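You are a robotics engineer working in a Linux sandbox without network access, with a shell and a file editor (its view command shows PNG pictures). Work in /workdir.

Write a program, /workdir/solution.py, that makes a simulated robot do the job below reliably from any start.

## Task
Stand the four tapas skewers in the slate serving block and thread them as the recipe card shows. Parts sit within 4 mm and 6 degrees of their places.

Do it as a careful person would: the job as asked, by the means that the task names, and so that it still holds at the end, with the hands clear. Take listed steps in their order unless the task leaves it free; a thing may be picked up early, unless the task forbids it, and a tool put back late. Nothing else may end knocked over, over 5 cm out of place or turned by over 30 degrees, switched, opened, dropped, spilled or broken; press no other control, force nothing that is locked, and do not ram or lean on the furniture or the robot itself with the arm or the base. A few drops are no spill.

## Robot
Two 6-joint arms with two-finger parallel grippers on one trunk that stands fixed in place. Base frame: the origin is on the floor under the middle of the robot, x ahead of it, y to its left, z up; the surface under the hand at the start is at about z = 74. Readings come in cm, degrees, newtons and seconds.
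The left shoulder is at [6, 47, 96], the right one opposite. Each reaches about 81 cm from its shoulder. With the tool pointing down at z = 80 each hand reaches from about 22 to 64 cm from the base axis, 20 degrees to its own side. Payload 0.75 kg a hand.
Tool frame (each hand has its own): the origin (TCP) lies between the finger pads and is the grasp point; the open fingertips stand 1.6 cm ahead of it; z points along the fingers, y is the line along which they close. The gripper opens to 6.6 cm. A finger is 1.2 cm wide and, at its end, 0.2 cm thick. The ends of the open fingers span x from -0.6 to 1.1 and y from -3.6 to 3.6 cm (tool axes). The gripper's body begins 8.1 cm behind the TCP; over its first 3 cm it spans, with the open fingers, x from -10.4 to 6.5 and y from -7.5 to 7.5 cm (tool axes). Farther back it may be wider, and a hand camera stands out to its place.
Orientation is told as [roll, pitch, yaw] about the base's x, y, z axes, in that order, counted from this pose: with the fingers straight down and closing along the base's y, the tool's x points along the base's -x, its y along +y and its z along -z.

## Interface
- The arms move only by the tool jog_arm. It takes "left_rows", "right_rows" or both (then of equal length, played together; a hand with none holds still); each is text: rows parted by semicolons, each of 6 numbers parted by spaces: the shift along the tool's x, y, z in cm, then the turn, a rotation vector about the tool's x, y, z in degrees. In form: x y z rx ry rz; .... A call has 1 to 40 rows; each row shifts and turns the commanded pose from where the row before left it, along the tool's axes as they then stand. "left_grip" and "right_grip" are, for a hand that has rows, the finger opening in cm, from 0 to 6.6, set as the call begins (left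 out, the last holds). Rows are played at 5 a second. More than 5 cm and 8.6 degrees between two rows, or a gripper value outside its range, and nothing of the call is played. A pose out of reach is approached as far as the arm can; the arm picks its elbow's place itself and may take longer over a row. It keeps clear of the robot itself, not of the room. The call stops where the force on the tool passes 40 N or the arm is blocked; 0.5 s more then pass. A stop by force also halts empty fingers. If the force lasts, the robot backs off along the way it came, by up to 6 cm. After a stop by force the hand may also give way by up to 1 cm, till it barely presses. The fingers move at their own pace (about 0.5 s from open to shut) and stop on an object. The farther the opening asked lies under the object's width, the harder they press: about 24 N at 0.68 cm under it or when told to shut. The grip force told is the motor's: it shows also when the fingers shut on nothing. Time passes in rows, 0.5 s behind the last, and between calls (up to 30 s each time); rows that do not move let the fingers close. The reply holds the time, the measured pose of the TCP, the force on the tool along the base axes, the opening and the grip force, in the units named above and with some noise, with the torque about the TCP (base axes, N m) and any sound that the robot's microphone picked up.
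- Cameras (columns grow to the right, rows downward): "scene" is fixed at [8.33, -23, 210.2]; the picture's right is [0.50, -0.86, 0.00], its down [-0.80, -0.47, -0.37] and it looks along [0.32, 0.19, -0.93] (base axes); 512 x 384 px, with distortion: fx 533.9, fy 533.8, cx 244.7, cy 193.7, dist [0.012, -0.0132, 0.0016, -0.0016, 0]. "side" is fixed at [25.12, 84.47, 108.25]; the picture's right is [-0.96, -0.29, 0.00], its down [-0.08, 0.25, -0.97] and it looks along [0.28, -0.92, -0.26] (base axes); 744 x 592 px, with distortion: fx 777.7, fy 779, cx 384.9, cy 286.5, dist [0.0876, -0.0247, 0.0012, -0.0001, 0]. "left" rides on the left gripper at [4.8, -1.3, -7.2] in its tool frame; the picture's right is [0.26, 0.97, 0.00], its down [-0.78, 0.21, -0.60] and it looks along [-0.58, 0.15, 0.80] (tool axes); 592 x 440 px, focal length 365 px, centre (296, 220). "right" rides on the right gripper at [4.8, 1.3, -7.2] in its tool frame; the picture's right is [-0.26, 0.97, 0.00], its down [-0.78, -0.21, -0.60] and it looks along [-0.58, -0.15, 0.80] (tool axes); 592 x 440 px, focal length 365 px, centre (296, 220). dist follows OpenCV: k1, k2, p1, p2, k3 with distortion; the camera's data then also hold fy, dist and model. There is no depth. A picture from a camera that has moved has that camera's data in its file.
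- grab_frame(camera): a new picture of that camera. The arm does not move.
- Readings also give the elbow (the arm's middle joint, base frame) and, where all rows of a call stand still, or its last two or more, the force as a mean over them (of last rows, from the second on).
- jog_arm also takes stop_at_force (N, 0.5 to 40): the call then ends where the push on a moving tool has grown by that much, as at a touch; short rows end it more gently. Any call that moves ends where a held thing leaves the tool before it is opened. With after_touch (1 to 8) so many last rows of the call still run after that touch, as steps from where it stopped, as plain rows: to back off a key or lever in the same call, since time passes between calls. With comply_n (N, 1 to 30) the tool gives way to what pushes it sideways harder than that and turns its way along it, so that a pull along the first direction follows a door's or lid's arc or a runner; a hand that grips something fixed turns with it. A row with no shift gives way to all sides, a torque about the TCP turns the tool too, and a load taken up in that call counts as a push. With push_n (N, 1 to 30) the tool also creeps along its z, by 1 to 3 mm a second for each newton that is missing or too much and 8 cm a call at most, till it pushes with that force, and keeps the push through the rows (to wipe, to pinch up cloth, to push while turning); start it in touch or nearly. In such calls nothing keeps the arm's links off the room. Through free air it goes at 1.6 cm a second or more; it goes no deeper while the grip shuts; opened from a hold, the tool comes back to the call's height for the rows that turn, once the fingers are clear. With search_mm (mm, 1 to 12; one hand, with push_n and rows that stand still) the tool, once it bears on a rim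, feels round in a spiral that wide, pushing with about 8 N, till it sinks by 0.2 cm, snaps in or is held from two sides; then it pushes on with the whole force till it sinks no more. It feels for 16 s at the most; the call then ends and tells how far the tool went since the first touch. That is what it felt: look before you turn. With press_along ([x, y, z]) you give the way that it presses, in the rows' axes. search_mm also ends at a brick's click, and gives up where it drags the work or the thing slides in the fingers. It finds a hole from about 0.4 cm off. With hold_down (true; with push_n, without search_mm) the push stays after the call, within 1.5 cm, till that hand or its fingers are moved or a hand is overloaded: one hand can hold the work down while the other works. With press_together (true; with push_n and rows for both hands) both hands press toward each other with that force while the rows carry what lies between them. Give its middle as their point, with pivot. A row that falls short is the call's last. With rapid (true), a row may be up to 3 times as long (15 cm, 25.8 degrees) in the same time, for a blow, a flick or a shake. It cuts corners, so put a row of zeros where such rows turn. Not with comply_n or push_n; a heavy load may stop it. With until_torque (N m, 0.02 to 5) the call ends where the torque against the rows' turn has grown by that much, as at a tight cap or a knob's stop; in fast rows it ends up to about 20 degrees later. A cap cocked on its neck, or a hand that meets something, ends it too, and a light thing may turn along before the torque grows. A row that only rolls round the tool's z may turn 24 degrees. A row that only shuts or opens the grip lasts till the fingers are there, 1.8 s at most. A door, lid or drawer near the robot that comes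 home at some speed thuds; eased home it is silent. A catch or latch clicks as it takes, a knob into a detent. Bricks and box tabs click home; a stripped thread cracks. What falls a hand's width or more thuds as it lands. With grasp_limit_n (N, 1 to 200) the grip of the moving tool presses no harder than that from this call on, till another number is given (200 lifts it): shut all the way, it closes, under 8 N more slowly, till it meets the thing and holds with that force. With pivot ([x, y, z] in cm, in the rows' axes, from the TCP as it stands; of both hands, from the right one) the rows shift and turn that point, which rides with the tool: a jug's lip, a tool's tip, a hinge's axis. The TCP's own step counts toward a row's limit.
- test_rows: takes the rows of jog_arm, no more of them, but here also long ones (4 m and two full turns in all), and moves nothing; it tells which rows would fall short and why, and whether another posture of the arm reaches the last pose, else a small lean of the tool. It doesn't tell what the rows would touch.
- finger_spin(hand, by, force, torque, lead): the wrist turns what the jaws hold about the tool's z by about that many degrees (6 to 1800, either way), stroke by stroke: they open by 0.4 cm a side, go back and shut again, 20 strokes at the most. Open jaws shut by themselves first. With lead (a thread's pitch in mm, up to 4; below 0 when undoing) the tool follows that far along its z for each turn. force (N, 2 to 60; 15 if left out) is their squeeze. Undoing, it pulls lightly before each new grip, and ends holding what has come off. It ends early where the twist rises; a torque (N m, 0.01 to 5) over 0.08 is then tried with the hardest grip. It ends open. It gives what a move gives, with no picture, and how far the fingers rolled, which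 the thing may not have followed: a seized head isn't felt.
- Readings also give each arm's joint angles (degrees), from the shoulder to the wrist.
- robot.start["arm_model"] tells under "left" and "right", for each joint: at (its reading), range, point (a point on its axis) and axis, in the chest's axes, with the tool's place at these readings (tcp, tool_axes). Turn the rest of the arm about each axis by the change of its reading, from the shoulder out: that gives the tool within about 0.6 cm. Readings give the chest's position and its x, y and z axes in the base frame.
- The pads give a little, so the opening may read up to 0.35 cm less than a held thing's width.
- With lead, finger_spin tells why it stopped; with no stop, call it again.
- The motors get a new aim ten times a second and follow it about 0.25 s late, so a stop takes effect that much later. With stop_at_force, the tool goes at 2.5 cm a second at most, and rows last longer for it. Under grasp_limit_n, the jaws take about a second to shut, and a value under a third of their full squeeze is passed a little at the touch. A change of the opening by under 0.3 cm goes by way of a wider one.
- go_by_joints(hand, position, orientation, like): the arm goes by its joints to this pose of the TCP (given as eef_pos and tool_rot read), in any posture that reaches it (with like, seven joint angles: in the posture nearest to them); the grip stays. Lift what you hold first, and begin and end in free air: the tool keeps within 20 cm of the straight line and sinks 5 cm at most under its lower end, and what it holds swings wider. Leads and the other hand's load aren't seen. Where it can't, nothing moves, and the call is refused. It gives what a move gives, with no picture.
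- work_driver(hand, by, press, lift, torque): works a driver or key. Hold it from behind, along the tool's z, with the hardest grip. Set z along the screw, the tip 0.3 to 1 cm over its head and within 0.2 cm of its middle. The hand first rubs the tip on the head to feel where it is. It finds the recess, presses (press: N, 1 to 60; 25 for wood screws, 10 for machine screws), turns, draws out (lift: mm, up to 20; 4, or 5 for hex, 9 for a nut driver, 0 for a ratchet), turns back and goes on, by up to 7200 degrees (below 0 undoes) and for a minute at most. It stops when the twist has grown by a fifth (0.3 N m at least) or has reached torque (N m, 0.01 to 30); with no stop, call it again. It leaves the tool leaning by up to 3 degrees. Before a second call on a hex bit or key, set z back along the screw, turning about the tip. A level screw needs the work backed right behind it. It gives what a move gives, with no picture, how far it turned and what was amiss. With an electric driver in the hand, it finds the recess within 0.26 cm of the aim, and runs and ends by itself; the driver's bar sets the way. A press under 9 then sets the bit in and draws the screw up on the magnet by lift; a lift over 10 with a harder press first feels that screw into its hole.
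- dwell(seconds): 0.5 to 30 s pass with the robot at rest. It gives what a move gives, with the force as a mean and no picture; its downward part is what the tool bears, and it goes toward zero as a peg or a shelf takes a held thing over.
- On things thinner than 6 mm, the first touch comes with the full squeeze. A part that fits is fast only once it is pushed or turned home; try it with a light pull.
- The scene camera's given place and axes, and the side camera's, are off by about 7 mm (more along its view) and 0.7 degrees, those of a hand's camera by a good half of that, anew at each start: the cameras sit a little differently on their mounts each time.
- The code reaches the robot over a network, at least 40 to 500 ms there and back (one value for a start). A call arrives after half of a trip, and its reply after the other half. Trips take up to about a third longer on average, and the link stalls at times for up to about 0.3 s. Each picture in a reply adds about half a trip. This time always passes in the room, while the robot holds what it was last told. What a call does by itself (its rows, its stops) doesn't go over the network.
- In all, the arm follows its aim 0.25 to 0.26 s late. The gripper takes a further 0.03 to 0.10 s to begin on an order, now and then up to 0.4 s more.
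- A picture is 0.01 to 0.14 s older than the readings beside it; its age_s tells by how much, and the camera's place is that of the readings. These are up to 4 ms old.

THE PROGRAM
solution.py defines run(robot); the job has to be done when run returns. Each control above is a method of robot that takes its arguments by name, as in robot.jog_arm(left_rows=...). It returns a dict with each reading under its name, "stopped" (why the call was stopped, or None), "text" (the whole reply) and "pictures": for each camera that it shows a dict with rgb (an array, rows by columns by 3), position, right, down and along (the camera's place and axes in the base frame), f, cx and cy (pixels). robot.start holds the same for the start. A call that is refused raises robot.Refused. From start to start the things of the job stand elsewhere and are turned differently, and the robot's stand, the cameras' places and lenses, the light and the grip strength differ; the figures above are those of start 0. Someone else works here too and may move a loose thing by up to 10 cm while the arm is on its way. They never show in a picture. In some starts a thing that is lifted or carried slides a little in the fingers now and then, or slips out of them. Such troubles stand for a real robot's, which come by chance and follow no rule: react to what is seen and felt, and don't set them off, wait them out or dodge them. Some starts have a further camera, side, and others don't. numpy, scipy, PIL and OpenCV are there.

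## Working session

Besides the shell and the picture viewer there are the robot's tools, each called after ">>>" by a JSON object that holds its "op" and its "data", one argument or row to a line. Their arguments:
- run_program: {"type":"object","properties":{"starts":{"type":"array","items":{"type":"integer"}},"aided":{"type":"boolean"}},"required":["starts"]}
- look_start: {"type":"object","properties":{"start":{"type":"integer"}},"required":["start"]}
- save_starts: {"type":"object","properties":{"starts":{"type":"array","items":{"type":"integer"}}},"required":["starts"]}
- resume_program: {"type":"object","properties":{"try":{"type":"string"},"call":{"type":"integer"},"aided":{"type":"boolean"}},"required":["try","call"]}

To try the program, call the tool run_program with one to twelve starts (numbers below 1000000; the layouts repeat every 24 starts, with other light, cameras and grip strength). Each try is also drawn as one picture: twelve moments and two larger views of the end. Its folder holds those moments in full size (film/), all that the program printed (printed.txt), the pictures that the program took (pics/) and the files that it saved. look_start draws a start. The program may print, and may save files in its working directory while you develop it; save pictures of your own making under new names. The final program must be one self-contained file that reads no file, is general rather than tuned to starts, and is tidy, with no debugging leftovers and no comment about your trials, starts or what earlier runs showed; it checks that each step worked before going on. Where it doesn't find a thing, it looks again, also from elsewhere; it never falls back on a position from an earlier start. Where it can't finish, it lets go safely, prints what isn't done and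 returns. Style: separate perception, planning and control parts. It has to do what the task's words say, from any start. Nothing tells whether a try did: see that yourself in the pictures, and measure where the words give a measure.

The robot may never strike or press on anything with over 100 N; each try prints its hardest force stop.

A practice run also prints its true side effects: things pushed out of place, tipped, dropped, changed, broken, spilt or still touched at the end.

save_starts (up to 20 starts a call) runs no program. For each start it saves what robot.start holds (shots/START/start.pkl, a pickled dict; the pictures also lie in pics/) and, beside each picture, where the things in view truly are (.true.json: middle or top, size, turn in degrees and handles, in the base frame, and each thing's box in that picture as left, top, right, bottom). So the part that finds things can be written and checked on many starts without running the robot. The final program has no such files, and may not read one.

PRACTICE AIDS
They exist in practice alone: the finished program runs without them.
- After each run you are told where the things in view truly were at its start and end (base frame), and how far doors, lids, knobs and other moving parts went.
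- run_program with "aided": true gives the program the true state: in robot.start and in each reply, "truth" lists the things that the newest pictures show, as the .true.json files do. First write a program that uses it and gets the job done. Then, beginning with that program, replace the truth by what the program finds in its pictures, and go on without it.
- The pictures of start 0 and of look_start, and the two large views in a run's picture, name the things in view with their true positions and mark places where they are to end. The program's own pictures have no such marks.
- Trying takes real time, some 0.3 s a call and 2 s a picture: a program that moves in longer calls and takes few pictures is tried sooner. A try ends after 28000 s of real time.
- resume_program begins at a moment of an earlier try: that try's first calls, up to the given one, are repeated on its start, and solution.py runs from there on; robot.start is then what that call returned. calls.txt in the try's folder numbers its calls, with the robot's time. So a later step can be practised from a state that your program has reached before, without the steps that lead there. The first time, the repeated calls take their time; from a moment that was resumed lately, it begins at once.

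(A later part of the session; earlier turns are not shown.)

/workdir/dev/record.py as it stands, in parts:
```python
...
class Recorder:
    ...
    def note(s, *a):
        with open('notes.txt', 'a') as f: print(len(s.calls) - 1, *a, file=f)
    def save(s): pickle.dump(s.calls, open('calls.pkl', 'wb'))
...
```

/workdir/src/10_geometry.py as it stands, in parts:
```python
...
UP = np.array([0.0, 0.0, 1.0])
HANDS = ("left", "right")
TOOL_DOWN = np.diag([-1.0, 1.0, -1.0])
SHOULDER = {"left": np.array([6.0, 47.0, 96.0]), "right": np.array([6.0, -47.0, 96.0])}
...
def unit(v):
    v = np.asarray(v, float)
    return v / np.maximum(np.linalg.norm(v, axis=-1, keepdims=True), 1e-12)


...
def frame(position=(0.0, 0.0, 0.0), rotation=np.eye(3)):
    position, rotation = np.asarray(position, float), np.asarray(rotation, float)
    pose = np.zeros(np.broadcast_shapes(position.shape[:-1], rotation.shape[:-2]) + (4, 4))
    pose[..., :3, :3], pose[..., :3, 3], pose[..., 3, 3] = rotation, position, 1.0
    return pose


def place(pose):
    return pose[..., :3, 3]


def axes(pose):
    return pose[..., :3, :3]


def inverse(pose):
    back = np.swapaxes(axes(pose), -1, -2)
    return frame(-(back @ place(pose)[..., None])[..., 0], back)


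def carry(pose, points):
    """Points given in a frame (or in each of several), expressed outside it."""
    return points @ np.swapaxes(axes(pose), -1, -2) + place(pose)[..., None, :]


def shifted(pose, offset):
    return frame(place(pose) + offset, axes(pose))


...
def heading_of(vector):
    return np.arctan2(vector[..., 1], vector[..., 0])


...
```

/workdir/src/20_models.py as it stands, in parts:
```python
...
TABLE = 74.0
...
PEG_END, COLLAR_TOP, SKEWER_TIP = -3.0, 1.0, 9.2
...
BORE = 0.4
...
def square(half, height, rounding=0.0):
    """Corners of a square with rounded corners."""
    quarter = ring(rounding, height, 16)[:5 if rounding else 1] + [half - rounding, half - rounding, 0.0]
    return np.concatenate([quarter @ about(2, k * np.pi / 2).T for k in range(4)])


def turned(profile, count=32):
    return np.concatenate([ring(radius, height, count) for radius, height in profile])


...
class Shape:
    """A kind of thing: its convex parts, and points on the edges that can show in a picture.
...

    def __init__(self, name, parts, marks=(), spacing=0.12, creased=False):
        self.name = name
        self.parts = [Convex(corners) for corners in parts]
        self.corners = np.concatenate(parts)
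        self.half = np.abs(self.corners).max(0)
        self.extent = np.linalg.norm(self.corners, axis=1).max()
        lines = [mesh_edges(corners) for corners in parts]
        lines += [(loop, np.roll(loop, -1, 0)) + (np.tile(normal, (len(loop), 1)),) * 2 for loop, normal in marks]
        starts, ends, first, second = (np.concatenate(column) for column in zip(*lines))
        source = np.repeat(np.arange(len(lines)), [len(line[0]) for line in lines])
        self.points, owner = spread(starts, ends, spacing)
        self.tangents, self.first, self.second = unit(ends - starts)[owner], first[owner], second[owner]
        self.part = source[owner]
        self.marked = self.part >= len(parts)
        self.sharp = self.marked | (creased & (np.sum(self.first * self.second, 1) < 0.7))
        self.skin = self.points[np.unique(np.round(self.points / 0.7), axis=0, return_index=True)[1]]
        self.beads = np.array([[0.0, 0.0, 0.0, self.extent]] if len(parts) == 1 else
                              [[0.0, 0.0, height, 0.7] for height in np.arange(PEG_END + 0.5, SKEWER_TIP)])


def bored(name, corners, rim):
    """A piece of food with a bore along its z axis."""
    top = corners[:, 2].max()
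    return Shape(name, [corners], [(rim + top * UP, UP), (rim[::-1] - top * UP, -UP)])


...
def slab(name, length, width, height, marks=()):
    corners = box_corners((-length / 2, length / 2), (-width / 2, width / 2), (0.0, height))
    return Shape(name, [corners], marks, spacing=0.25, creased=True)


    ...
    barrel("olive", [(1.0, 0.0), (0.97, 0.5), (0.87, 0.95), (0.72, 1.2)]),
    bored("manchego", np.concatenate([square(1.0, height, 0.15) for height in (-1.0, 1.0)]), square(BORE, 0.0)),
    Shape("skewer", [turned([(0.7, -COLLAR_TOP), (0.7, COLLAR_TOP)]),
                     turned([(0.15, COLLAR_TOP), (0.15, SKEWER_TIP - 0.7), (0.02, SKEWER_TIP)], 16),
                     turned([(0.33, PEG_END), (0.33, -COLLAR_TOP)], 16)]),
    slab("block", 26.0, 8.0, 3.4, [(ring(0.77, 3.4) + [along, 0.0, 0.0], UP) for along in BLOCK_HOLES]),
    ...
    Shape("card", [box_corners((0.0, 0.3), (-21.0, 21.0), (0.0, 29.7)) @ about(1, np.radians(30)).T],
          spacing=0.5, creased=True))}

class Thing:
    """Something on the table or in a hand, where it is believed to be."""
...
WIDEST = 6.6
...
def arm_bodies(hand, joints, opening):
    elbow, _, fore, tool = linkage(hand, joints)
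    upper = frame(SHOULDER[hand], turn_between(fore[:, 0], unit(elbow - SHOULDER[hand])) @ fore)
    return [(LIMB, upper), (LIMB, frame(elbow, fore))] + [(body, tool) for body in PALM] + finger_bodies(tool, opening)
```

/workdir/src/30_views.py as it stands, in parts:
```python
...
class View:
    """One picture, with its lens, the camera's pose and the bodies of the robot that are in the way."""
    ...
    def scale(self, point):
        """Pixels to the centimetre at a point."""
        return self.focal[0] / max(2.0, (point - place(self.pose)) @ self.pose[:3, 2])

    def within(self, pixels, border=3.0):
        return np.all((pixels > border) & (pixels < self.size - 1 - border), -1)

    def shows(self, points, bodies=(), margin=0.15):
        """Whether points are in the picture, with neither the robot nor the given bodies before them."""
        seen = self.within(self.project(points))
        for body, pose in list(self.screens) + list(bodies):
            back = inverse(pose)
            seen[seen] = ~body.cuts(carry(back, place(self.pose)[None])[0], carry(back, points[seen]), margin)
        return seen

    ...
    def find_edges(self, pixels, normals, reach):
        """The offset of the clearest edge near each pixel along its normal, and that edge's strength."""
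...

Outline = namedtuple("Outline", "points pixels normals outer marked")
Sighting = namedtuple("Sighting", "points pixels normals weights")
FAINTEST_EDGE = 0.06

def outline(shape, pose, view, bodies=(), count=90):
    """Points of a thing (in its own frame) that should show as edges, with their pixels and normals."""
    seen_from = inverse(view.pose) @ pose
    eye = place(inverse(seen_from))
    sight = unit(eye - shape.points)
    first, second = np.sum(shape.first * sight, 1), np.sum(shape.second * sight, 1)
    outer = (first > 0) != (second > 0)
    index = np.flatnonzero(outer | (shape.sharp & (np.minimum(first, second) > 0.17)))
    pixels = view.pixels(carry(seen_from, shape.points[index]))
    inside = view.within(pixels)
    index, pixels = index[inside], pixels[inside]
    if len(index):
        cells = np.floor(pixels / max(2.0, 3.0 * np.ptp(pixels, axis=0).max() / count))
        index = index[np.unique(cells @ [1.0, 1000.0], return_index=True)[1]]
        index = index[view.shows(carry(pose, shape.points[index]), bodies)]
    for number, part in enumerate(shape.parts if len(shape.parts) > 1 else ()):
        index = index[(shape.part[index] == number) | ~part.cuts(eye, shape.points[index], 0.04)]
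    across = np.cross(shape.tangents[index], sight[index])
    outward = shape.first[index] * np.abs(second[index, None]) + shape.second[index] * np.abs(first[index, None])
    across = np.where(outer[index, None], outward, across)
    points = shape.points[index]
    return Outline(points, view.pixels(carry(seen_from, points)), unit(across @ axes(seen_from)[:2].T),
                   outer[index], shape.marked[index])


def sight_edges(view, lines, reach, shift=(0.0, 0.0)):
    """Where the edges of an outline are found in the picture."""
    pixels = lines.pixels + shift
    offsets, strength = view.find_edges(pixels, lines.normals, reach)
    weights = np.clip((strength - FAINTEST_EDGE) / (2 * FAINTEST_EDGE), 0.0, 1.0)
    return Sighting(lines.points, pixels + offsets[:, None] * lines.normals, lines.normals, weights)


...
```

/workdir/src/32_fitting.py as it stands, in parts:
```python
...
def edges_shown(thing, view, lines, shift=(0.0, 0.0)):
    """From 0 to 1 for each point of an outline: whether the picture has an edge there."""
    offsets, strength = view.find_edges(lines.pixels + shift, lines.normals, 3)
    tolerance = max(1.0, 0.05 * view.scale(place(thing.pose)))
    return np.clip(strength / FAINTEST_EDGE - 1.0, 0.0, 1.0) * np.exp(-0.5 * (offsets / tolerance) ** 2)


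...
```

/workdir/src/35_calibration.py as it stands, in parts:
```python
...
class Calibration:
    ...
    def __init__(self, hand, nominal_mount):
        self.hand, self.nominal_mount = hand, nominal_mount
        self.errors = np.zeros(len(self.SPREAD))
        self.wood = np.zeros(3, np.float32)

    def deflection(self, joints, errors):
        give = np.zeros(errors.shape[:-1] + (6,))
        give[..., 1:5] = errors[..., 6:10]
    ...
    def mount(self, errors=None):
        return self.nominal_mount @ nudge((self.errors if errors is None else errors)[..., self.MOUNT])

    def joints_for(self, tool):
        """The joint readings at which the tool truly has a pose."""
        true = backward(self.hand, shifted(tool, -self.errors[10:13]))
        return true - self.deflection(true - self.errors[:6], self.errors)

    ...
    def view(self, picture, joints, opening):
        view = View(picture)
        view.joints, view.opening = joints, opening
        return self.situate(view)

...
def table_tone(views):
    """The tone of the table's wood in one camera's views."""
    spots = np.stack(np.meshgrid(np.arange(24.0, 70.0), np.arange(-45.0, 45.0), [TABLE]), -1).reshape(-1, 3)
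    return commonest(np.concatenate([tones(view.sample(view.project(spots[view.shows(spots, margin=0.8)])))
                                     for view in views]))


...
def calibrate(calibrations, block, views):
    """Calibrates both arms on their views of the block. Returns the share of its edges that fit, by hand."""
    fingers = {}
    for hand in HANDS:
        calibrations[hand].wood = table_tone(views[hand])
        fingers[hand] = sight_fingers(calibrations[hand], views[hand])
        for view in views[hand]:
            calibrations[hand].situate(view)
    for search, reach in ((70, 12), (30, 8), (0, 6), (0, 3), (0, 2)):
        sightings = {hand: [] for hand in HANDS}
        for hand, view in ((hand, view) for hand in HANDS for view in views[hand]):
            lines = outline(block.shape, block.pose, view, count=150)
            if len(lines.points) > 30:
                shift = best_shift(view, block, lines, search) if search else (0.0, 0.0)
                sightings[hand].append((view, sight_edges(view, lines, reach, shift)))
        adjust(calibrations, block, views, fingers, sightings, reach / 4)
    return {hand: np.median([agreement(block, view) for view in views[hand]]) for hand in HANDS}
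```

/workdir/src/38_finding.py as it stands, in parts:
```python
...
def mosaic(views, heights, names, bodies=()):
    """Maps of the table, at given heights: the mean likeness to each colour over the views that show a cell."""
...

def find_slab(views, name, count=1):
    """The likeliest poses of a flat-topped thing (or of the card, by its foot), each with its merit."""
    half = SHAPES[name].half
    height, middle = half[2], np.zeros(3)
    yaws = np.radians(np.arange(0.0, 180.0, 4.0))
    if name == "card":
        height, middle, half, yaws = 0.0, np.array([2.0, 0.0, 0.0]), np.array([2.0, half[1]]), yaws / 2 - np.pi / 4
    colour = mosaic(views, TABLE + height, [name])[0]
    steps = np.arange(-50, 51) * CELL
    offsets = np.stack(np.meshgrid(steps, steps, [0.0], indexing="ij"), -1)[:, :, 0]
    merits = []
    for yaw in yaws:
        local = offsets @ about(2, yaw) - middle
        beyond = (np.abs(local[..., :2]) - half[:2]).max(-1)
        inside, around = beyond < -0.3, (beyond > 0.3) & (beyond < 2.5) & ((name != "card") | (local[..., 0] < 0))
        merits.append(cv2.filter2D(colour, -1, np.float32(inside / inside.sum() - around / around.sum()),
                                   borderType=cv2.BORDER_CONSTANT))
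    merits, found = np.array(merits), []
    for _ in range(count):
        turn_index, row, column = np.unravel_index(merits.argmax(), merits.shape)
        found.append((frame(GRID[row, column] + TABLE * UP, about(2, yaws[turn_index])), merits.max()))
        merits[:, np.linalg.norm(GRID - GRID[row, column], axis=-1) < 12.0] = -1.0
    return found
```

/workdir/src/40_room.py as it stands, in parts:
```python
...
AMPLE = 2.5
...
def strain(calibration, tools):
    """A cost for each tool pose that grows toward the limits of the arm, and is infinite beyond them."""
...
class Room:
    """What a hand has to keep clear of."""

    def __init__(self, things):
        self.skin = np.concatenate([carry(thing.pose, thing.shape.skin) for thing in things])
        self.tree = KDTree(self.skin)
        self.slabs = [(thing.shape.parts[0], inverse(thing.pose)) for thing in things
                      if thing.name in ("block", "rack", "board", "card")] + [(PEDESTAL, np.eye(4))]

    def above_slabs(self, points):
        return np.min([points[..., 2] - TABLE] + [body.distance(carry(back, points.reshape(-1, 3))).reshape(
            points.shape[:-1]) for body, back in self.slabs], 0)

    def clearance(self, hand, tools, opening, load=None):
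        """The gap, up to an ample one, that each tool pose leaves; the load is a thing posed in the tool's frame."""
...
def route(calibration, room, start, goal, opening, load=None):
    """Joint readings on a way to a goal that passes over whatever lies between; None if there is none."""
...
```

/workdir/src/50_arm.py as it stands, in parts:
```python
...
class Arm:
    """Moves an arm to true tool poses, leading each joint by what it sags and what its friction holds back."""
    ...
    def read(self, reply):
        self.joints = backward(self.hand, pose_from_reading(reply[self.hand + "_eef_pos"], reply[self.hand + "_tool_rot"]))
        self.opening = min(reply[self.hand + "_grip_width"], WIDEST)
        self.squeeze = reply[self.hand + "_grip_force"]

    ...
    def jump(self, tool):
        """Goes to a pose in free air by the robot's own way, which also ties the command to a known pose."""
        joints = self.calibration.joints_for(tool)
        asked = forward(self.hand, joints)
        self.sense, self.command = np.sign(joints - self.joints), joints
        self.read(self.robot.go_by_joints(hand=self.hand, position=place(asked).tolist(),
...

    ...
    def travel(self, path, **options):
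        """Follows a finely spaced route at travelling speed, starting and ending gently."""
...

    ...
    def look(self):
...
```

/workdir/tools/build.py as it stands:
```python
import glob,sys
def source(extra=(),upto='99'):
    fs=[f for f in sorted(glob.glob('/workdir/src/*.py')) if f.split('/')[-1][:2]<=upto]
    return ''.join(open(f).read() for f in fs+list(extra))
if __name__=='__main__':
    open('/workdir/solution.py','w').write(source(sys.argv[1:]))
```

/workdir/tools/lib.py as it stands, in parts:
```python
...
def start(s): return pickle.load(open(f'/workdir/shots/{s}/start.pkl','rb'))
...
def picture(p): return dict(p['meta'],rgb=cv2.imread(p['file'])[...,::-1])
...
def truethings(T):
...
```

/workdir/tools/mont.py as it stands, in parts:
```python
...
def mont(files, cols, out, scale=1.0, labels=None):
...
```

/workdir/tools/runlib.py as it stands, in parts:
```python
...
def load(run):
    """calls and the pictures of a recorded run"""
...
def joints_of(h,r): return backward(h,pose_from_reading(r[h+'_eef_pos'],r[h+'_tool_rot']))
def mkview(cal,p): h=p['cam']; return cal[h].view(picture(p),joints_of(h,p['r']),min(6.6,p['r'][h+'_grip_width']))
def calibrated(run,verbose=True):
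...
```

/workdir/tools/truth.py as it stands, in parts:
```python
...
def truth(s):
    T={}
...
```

View /workdir/view/a.png

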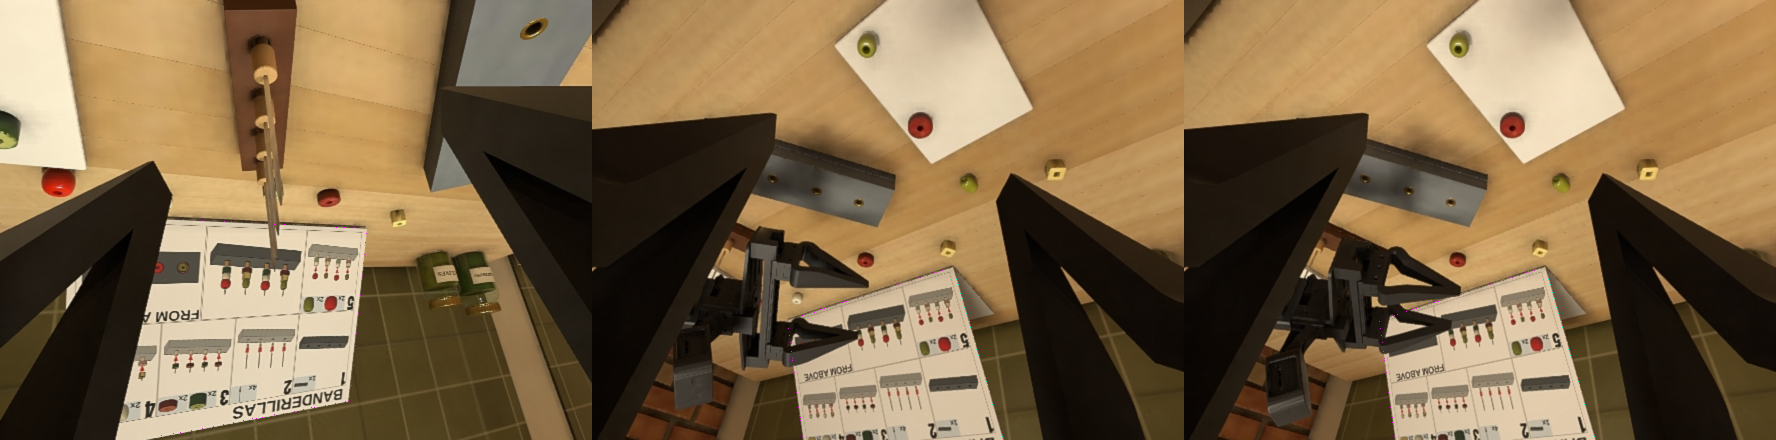

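View /workdir/view/b.png

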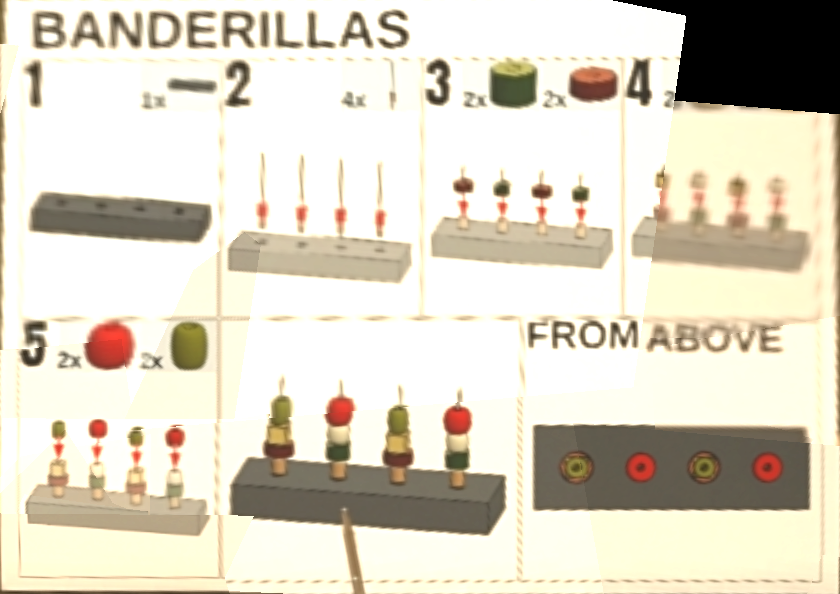

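```bash
cd /workdir; python3 - <<'EOF'
p='src/38_finding.py'; s=open(p).read()
s=s.replace('''    colour = mosaic(views, TABLE + height, [name])[0]
''','''    colour, wood = mosaic(views, TABLE + height, [name, "wood"], bodies)
''').replace("def find_slab(views, name, count=1):","def find_slab(views, name, count=1, bodies=()):")
s=s.replace('''        merits.append(cv2.filter2D(colour, -1, np.float32(inside / inside.sum() - around / around.sum()),
                                   borderType=cv2.BORDER_CONSTANT))
''','''        standing_out = cv2.filter2D(colour, -1, np.float32(inside / inside.sum() - around / around.sum()),
                                    borderType=cv2.BORDER_CONSTANT)
        on_wood = cv2.filter2D(wood, -1, np.float32(around / around.sum()), borderType=cv2.BORDER_CONSTANT)
        merits.append(standing_out * np.minimum(1.0, 0.1 + 1.5 * on_wood))
''')
open(p,'w').write(s)
EOF
cat > /tmp/a.py <<'EOF'
import sys; sys.path.insert(0,'/workdir/tools')
from runlib import *
C,P=load('runs/009_start18'); p=P[0]; v=View(picture(p)); v.screens=[b for h in HANDS for b in arm_bodies(h,joints_of(h,p['r']),6.6)]; v.wood=table_tone([v])
print(v.wood,[(place(a)[:2],round(float(m),2)) for a,m in find_slab([v],'block',3)],[t['centre'] for t in truth(18) if 'slate' in t['name']])
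ims=[v.rgb[...,::-1]]
for s in list(range(24))+[34,58]:
    st=start(s); v=View(st['pictures']['scene']); v.screens=[b for h in HANDS for b in arm_bodies(h,joints_of(h,st),6.6)]; v.wood=table_tone([v])
    b=[x for x in truethings(truth(s)) if x.name=='block'][0]; F=find_slab([v],'block',2); c=find_slab([v],'card',2)
    print(s,v.wood,(place(F[0][0])-place(b.pose))[:2],'%.2f %.2f'%(F[0][1],F[1][1]),'card',place(c[0][0])[:2],'%.0f %.2f %.2f'%(np.degrees(heading_of(c[0][0][:3,0])),c[0][1],c[1][1]))
mont(ims,1,'view/a.png',1.5)
EOF
OMP_NUM_THREADS=1 python3 /tmp/a.py
```

```text
[4.73 0.15 0.31] [(array([ 38.5, -17. ]), 0.53), (array([44.5, 61. ]), 0.36), (array([56.5, 60.5]), 0.35)] [[40.0, -14.8, 75.7]]
0 [4.92 0.19 0.33] [-0.6  1. ] 0.72 0.29 card [71.5 -6. ] 1 0.80 0.56
1 [4.74 0.18 0.27] [6.1 0.7] 0.33 0.23 card [73.5 -5. ] -1 0.73 0.51
2 [4.8  0.22 0.39] [-1.  -0.4] 0.64 0.26 card [75. 11.] -1 0.73 0.52
3 [4.73 0.24 0.39] [-0.3  0. ] 0.42 0.30 card [71.   0.5] 3 0.80 0.59
4 [4.93 0.25 0.36] [-0.7 -0.2] 0.59 0.32 card [70.  -2.5] -1 0.79 0.57
5 [4.94 0.18 0.39] [0.2 1.1] 0.68 0.31 card [73.5  2.5] 9 0.76 0.55
6 [5.05 0.2  0.35] [0.4 0.6] 0.57 0.31 card [76.  3.] 5 0.46 0.43
7 [4.84 0.27 0.37] [ 31.9 -20.7] 0.29 0.28 card [ 73.  -15.5] 1 0.78 0.58
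8 [4.84 0.22 0.34] [ 1.2 -8.7] 0.39 0.28 card [ 75. -14.] -3 0.80 0.60
9 [4.66 0.23 0.35] [-0.2  1.5] 0.58 0.25 card [68.5  7. ] 3 0.65 0.50
10 [4.86 0.19 0.41] [32.5 -3.1] 0.29 0.24 card [ 73.  -13.5] -1 0.78 0.56
11 [4.85 0.25 0.44] [ 0.2 -1.4] 0.64 0.29 card [72.5 -6. ] 5 0.83 0.59
12 [4.91 0.2  0.37] [-0.3 -0.2] 0.77 0.30 card [72.5  3. ] 3 0.77 0.56
13 [4.74 0.2  0.29] [0.4 0.3] 0.55 0.28 card [74.  -0.5] 3 0.76 0.56
14 [4.67 0.18 0.33] [  0.2 -11.8] 0.31 0.27 card [74. -4.] -9 0.82 0.57
15 [4.69 0.21 0.32] [ 1.9 -3.3] 0.44 0.30 card [76.  -2.5] -1 0.76 0.54
16 [4.74 0.22 0.32] [-1.7 -1.4] 0.73 0.30 card [ 69. -16.] -1 0.81 0.59
17 [4.88 0.28 0.42] [-0.2 -0.5] 0.70 0.30 card [69.5  3. ] 5 0.76 0.54
18 [4.72 0.16 0.31] [-1.5 -2.2] 0.52 0.37 card [ 70.5 -19.5] 3 0.60 0.44
19 [4.99 0.19 0.32] [-0.5  1. ] 0.64 0.27 card [72.  12.5] -7 0.58 0.52
20 [4.61 0.23 0.37] [ 1.5 -0.4] 0.53 0.21 card [ 73.  -11.5] -3 0.67 0.49
21 [4.93 0.21 0.36] [-1.3  1.1] 0.54 0.26 card [65. -2.] -7 0.68 0.48
22 [4.69 0.2  0.31] [-0.1 -1. ] 0.58 0.24 card [73.   3.5] 1 0.65 0.47
23 [4.74 0.24 0.35] [-1.7  0.7] 0.60 0.32 card [71.5  5. ] -3 0.68 0.51
34 [4.71 0.23 0.39] [34.  -3.6] 0.26 0.25 card [ 75. -15.] -1 0.79 0.58
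58 [4.68 0.28 0.41] [ 0.  -2.1] 0.36 0.36 card [ 72.5 -16.5] -1 0.81 0.61
```

View /workdir/view/a.png

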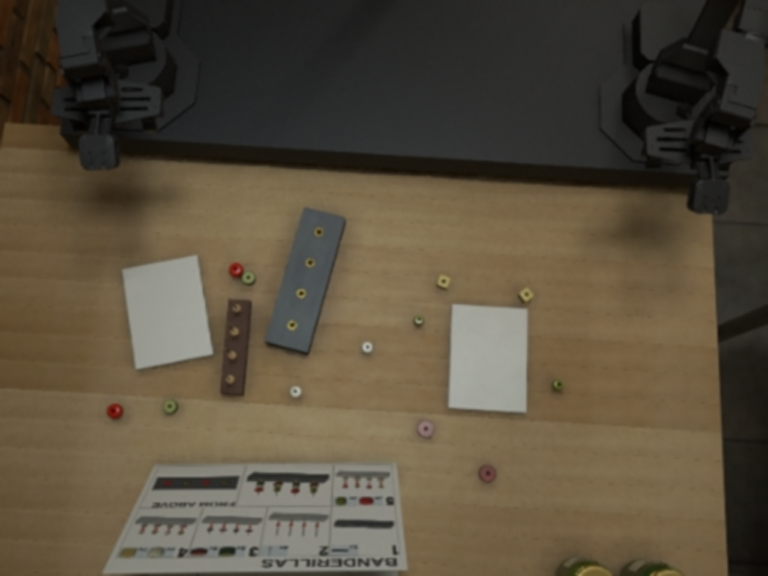

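```bash
cd /workdir; python3 - <<'EOF'
def sub(p,*pairs):
    s=open(p).read()
    for a,b in pairs:
        assert a in s,(p,a)
        s=s.replace(a,b)
    open(p,'w').write(s)
sub('src/20_models.py',
 ('''    def __init__(self, name, parts, marks=(), spacing=0.12, creased=False):
        self.name = name
''','''    def __init__(self, name, parts, marks=(), spacing=0.12, creased=False):
        self.name, self.spacing = name, spacing
'''),
 ('''    return Shape(name, [corners], marks, spacing=0.25, creased=True)''','''    return Shape(name, [corners], marks, spacing=0.4, creased=True)'''),
 ('''          spacing=0.5, creased=True))}''','''          spacing=0.7, creased=True))}'''),
 ('''    bored("manchego", np.concatenate([square(1.0, height, 0.15) for height in (-1.0, 1.0)]), square(BORE, 0.0)),
    Shape("skewer", [turned([(0.7, -COLLAR_TOP), (0.7, COLLAR_TOP)]),''','''    bored("manchego", np.concatenate([square(half, side * height, 0.15) for side in (-1, 1)
                                      for half, height in ((1.0, 0.9), (0.9, 1.0))]), square(BORE, 0.0)),
    Shape("skewer", [turned([(0.7, 0.04 - COLLAR_TOP), (0.7, COLLAR_TOP - 0.04)]),'''),
 ('''                     turned([(0.33, PEG_END), (0.33, -COLLAR_TOP)], 16)]),''','''                     turned([(0.33, PEG_END), (0.33, -COLLAR_TOP)], 16)], creased=True),'''),
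 ("self.sharp = self.marked | (creased & (np.sum(self.first * self.second, 1) < 0.7))","self.sharp = self.marked | (creased & (self.part == 0) & (np.sum(self.first * self.second, 1) < 0.7))"))
sub('src/30_views.py',
 ('Outline = namedtuple("Outline", "points pixels normals outer marked")','Outline = namedtuple("Outline", "points pixels normals zooms outer marked")'),
 ("def outline(shape, pose, view, bodies=(), count=90):","def outline(shape, pose, view, bodies=()):"),
 ('''    """Points of a thing (in its own frame) that should show as edges, with their pixels and normals."""''',
  '''    """Points of a thing (in its own frame) that should show as edges, with their pixels and normals.

    The zoom of a point tells how much nearer to the camera it is than the thing's origin.
    """'''),
 ("cells = np.floor(pixels / max(2.0, 3.0 * np.ptp(pixels, axis=0).max() / count))","cells = np.floor(pixels / max(2.0, shape.spacing * view.scale(place(pose))))"),
 ('''    points = shape.points[index]
    return Outline(points, view.pixels(carry(seen_from, points)), unit(across @ axes(seen_from)[:2].T),
                   outer[index], shape.marked[index])''','''    local = carry(seen_from, shape.points[index])
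    return Outline(shape.points[index], view.pixels(local), unit(across @ axes(seen_from)[:2].T),
                   np.clip(seen_from[2, 3] / local[:, 2:], 1.0, 4.0), outer[index], shape.marked[index])'''),
 ('''    offsets, strength = view.find_edges(pixels, lines.normals, reach)
    weights = np.clip((strength - FAINTEST_EDGE) / (2 * FAINTEST_EDGE), 0.0, 1.0)
    return Sighting(lines.points, pixels + offsets[:, None] * lines.normals, lines.normals, weights)''',
  '''    offsets, strength = view.find_edges(pixels, lines.normals * lines.zooms, reach)
    weights = np.clip((strength - FAINTEST_EDGE) / (2 * FAINTEST_EDGE), 0.0, 1.0)
    return Sighting(lines.points, pixels + offsets[:, None] * lines.normals * lines.zooms,
                    lines.normals / lines.zooms, weights)'''))
sub('src/32_fitting.py',("view.find_edges(lines.pixels + shift, lines.normals, 3)","view.find_edges(lines.pixels + shift, lines.normals * lines.zooms, 3)"))
sub('src/35_calibration.py',("lines = outline(block.shape, block.pose, view, count=150)","lines = outline(block.shape, block.pose, view)"),
 ("        self.wood = np.zeros(3, np.float32)\n\n    def deflection","        self.wood = np.zeros(3, np.float32)\n        self.sample = None\n\n    def deflection"))
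sub('src/40_room.py',
 ('''    """What a hand has to keep clear of."""

    def __init__(self, things):
''','''    """What a hand has to keep clear of: some things, and all that is below a floor."""

    def __init__(self, things, floor=TABLE):
        self.floor = floor
'''),("np.min([points[..., 2] - TABLE]","np.min([points[..., 2] - self.floor]"))
EOF
cat > src/42_looks.py <<'EOF'


# =============================================================================
# Planning: where to look from
# =============================================================================

def lookouts(calibration, room, random):
    """Random tool poses high over the table from which the hand's camera looks down."""
    side = np.sign(SHOULDER[calibration.hand][1])
    joints = np.radians(random.uniform([-35, -25, -55, -45, 45, -160], [70, 55, 45, 45, 115, 160], (9000, 6)))
    tools = calibration.tool(joints * [-side, 1, 1, 1, 1, 1])
    x, y, z = place(tools).T
    tools = tools[(x > 24.0) & (x < 72.0) & (side * y > -14.0) & (side * y < 62.0) & (z > 93.0) & (z < 108.0)
                  & ((tools @ calibration.mount())[:, 2, 2] < -0.62) & (tools[:, 2, 2] < -0.6)]
    tools = tools[np.isfinite(strain(calibration, tools))]
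    return tools[room.clearance(calibration.hand, shifted(tools, -2.0 * UP), WIDEST) >= AMPLE]


def prospects(calibration, tools, points):
    """For each tool pose and point, how well the camera would see it: 0 if not at all, else its pixels to the cm."""
    sample = calibration.sample
    local = carry(inverse(tools @ calibration.mount()), points)
    pixels = sample.pixels(local)
    across = np.stack(np.meshgrid(*(np.arange(0.0, size, 8.0) for size in sample.size)), -1)
    rays = np.concatenate([(across - sample.centre) / sample.focal, np.ones(across.shape[:2] + (1,))], -1)
    open_view = sample.shows(carry(sample.pose, 30.0 * rays.reshape(-1, 3)), margin=0.5).reshape(rays.shape[:2])
    column, row = np.moveaxis(np.clip(pixels // 8, 0, np.array(open_view.shape[::-1]) - 1).astype(int), -1, 0)
    return (sample.within(pixels, 15.0) & open_view[row, column]) * sample.focal[0] / np.linalg.norm(local, axis=-1)


def in_order(calibration, tools, start):
    """Tool poses ordered so that each is near the one before."""
    joints, left, ordered = [calibration.joints_for(tool) for tool in tools], list(range(len(tools))), []
    while left:
        ordered.append(min(left, key=lambda index: np.abs((joints[index] - start) * [2, 2, 2, 1, 1, 1]).max()))
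        start = joints[ordered[-1]]
        left.remove(ordered[-1])
    return [tools[index] for index in ordered]


def calibration_poses(calibration, room, block, random, count=8):
    """Tool poses that show the block from postures as unlike each other as can be."""
    tools = lookouts(calibration, room, random)
    seen = prospects(calibration, tools, carry(block.pose, block.shape.skin[::6]))
    merit = np.mean(np.minimum(seen, 11.0), 1)
    tools = tools[merit >= min(0.8 * merit.max(), np.sort(merit)[-5 * count])]
    joints = calibration.joints_for(tools) * [2.0, 2.0, 1.5, 1.5, 1.5, 0.8]
    chosen = [int(np.argmin(np.linalg.norm(joints - joints.mean(0), axis=1)))]
    while len(chosen) < count:
        chosen.append(int(np.linalg.norm(joints[:, None] - joints[chosen], axis=2).min(1).argmax()))
    return list(tools[chosen])


def worth(calibration, tools, points):
    """From 0 to 1 for each tool pose and point: whether the camera would see it steeply and from near."""
    steep = unit(place(tools @ calibration.mount())[:, None] - points)[..., 2]
    return np.clip(prospects(calibration, tools, points) / 4.0 - 1.5, 0.0, 1.0) * np.clip(4.0 * steep - 2.0, 0.0, 1.0)


def covering_poses(calibrations, room, points, wanted, random):
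    """For each hand, tool poses that between them show each point as often as is wanted."""
    options = {hand: lookouts(calibrations[hand], room, random) for hand in HANDS}
    worths = np.concatenate([worth(calibrations[hand], options[hand], points) for hand in HANDS])
    eyes = np.concatenate([place(options[hand] @ calibrations[hand].mount()) for hand in HANDS])
    options, chosen = [(hand, tool) for hand in HANDS for tool in options[hand]], {hand: [] for hand in HANDS}
    while True:
        gains = np.minimum(worths, wanted).sum(1)
        best = gains.argmax()
        if gains[best] < max(0.3, 0.025 * len(points)):
            return chosen
        chosen[options[best][0]].append(options[best][1])
        wanted = np.maximum(wanted - worths[best], 0.0)
        worths[np.linalg.norm(eyes - eyes[best], axis=1) < 8.0] = 0.0
EOF
cat > dev/exp2.py <<'EOF'
PARK = {hand: frame((25.0, side * 42.0, 104.0), TOOL_DOWN) for hand, side in zip(HANDS, (1, -1))}
def run(robot):
    R = Recorder(robot)
    try:
        arms = {h: Arm(R, h) for h in HANDS}; cal = {h: a.calibration for h, a in arms.items()}
        for h, a in arms.items(): a.jump(PARK[h])
        scene = View(R.grab_frame(camera='scene')['pictures']['scene'])
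        scene.screens = [b for h, a in arms.items() for b in arm_bodies(h, a.joints, WIDEST)]; scene.wood = table_tone([scene])
        block = Thing('block', find_slab([scene], 'block')[0][0]); card = Thing('card', find_slab([scene], 'card')[0][0])
        room = Room([block, card], 87.5); rnd = np.random.default_rng(0); views = {}
        for h, a in arms.items(): cal[h].sample = a.look()
        def tour(h, tools):
            a = arms[h]; V = []
            for tool in in_order(cal[h], tools, a.joints):
                path = route(cal[h], room, a.tool, tool, WIDEST)
                if path is None: R.note('no route'); continue
                a.travel(path, rest=2); V.append(a.look())
            a.travel(route(cal[h], room, a.tool, PARK[h], WIDEST)); return V
        for h in HANDS: views[h] = tour(h, calibration_poses(cal[h], room, block, rnd))
        q = calibrate(cal, block, views); R.note(q)
        pts = np.stack(np.meshgrid(np.arange(22., 78., 3.), np.arange(-66., 56., 3.), [TABLE + 1]), -1).reshape(-1, 3)
        pts = pts[carry(inverse(card.pose), pts)[:, 0] < 0]
        wanted = np.maximum(2.5 - sum(worth(cal[h], np.array([v.tool for v in views[h]]), pts).sum(0) for h in HANDS), 0)
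        poses = covering_poses(cal, room, pts, wanted, rnd)
        for h in HANDS: tour(h, poses[h])
        print({h: (round(float(q[h]), 2), len(poses[h])) for h in HANDS})
    except Exception:
        import traceback; R.note(traceback.format_exc()); print(traceback.format_exc()[-400:])
    R.save()
EOF
cat > /tmp/a.py <<'EOF'
import sys; sys.path.insert(0,'/workdir/tools')
from runlib import *
cal,b,T,P,off=calibrated('runs/009_start20')
for h in HANDS: cal[h].sample=mkview(cal,[p for p in P if p['cam']==h][0])
card=Thing('card',frame((73,-11.5,74)))
room=Room([b,card],87.5); rnd=np.random.default_rng(0)
pts = np.stack(np.meshgrid(np.arange(22., 78., 3.), np.arange(-66., 56., 3.), [TABLE + 1]), -1).reshape(-1, 3)
pts = pts[carry(inverse(card.pose), pts)[:, 0] < 0]
t=time.time()
T0={h:np.array(calibration_poses(cal[h],room,b,rnd)) for h in HANDS}
have=sum(worth(cal[h],T0[h],pts).sum(0) for h in HANDS)
poses=covering_poses(cal,room,pts,np.maximum(2.5-have,0),rnd); print({h:len(p) for h,p in poses.items()},time.time()-t)
have=have+sum(worth(cal[h],np.array(poses[h]),pts).sum(0) for h in HANDS)
for row in have.reshape(-1,17).T[::-1]: print(''.join('%d'%min(9,x) for x in row[::-1]))
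EOF
OMP_NUM_THREADS=1 python3 /tmp/a.py
```

```text
runs/009_start20 {'left': np.float64(0.921112953996669), 'right': np.float64(0.96253814696795)} blk err [ 0.    0.    0.   -0.04 -0.08  0.  ] 1.2 s
   [-0.75  0.13  0.4   2.33 -0.43  1.51] [-0.25 -0.23  0.26  0.07] [-0.04 -0.11  0.18] [-0.04  0.22 -0.03] [ 0.11  0.07 -0.51]
   [ 0.31  0.14 -0.35 -1.45  0.77 -2.17] [-0.1   0.39  0.24  0.05] [0.04 0.11 0.2 ] [-0.03 -0.01 -0.27] [ 0.25 -0.01  1.14]
{'left': 7, 'right': 8} 0.6512932777404785
11111122222101111111112211223211111110110
22222222222211122222112232223322212122211
22222222223222444433322244223322233223221
22223322233323444456434355223222222232222
32334433343113566886544544443333222223332
23334432233124667788655544343222222223332
22233332233214677797665443234223333244332
23233332323315679998776432323222334344333
34344333223325799999987541324322234343433
33354444323227889999999532244422224333433
33355454334435577999998433344444224223333
33345553344625667999996533334555333333333
23334454446555667799985444334545444433332
23334444434445567688743332223344544442232
22333433334245555667543333221333323332231
22232223221144445554443323200222211122231
12221221111001233334432101200122111112231
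```

```bash
cd /workdir; python3 tools/build.py dev/record.py dev/exp2.py; python3 -c "import solution"
```

```text
(no output)
```

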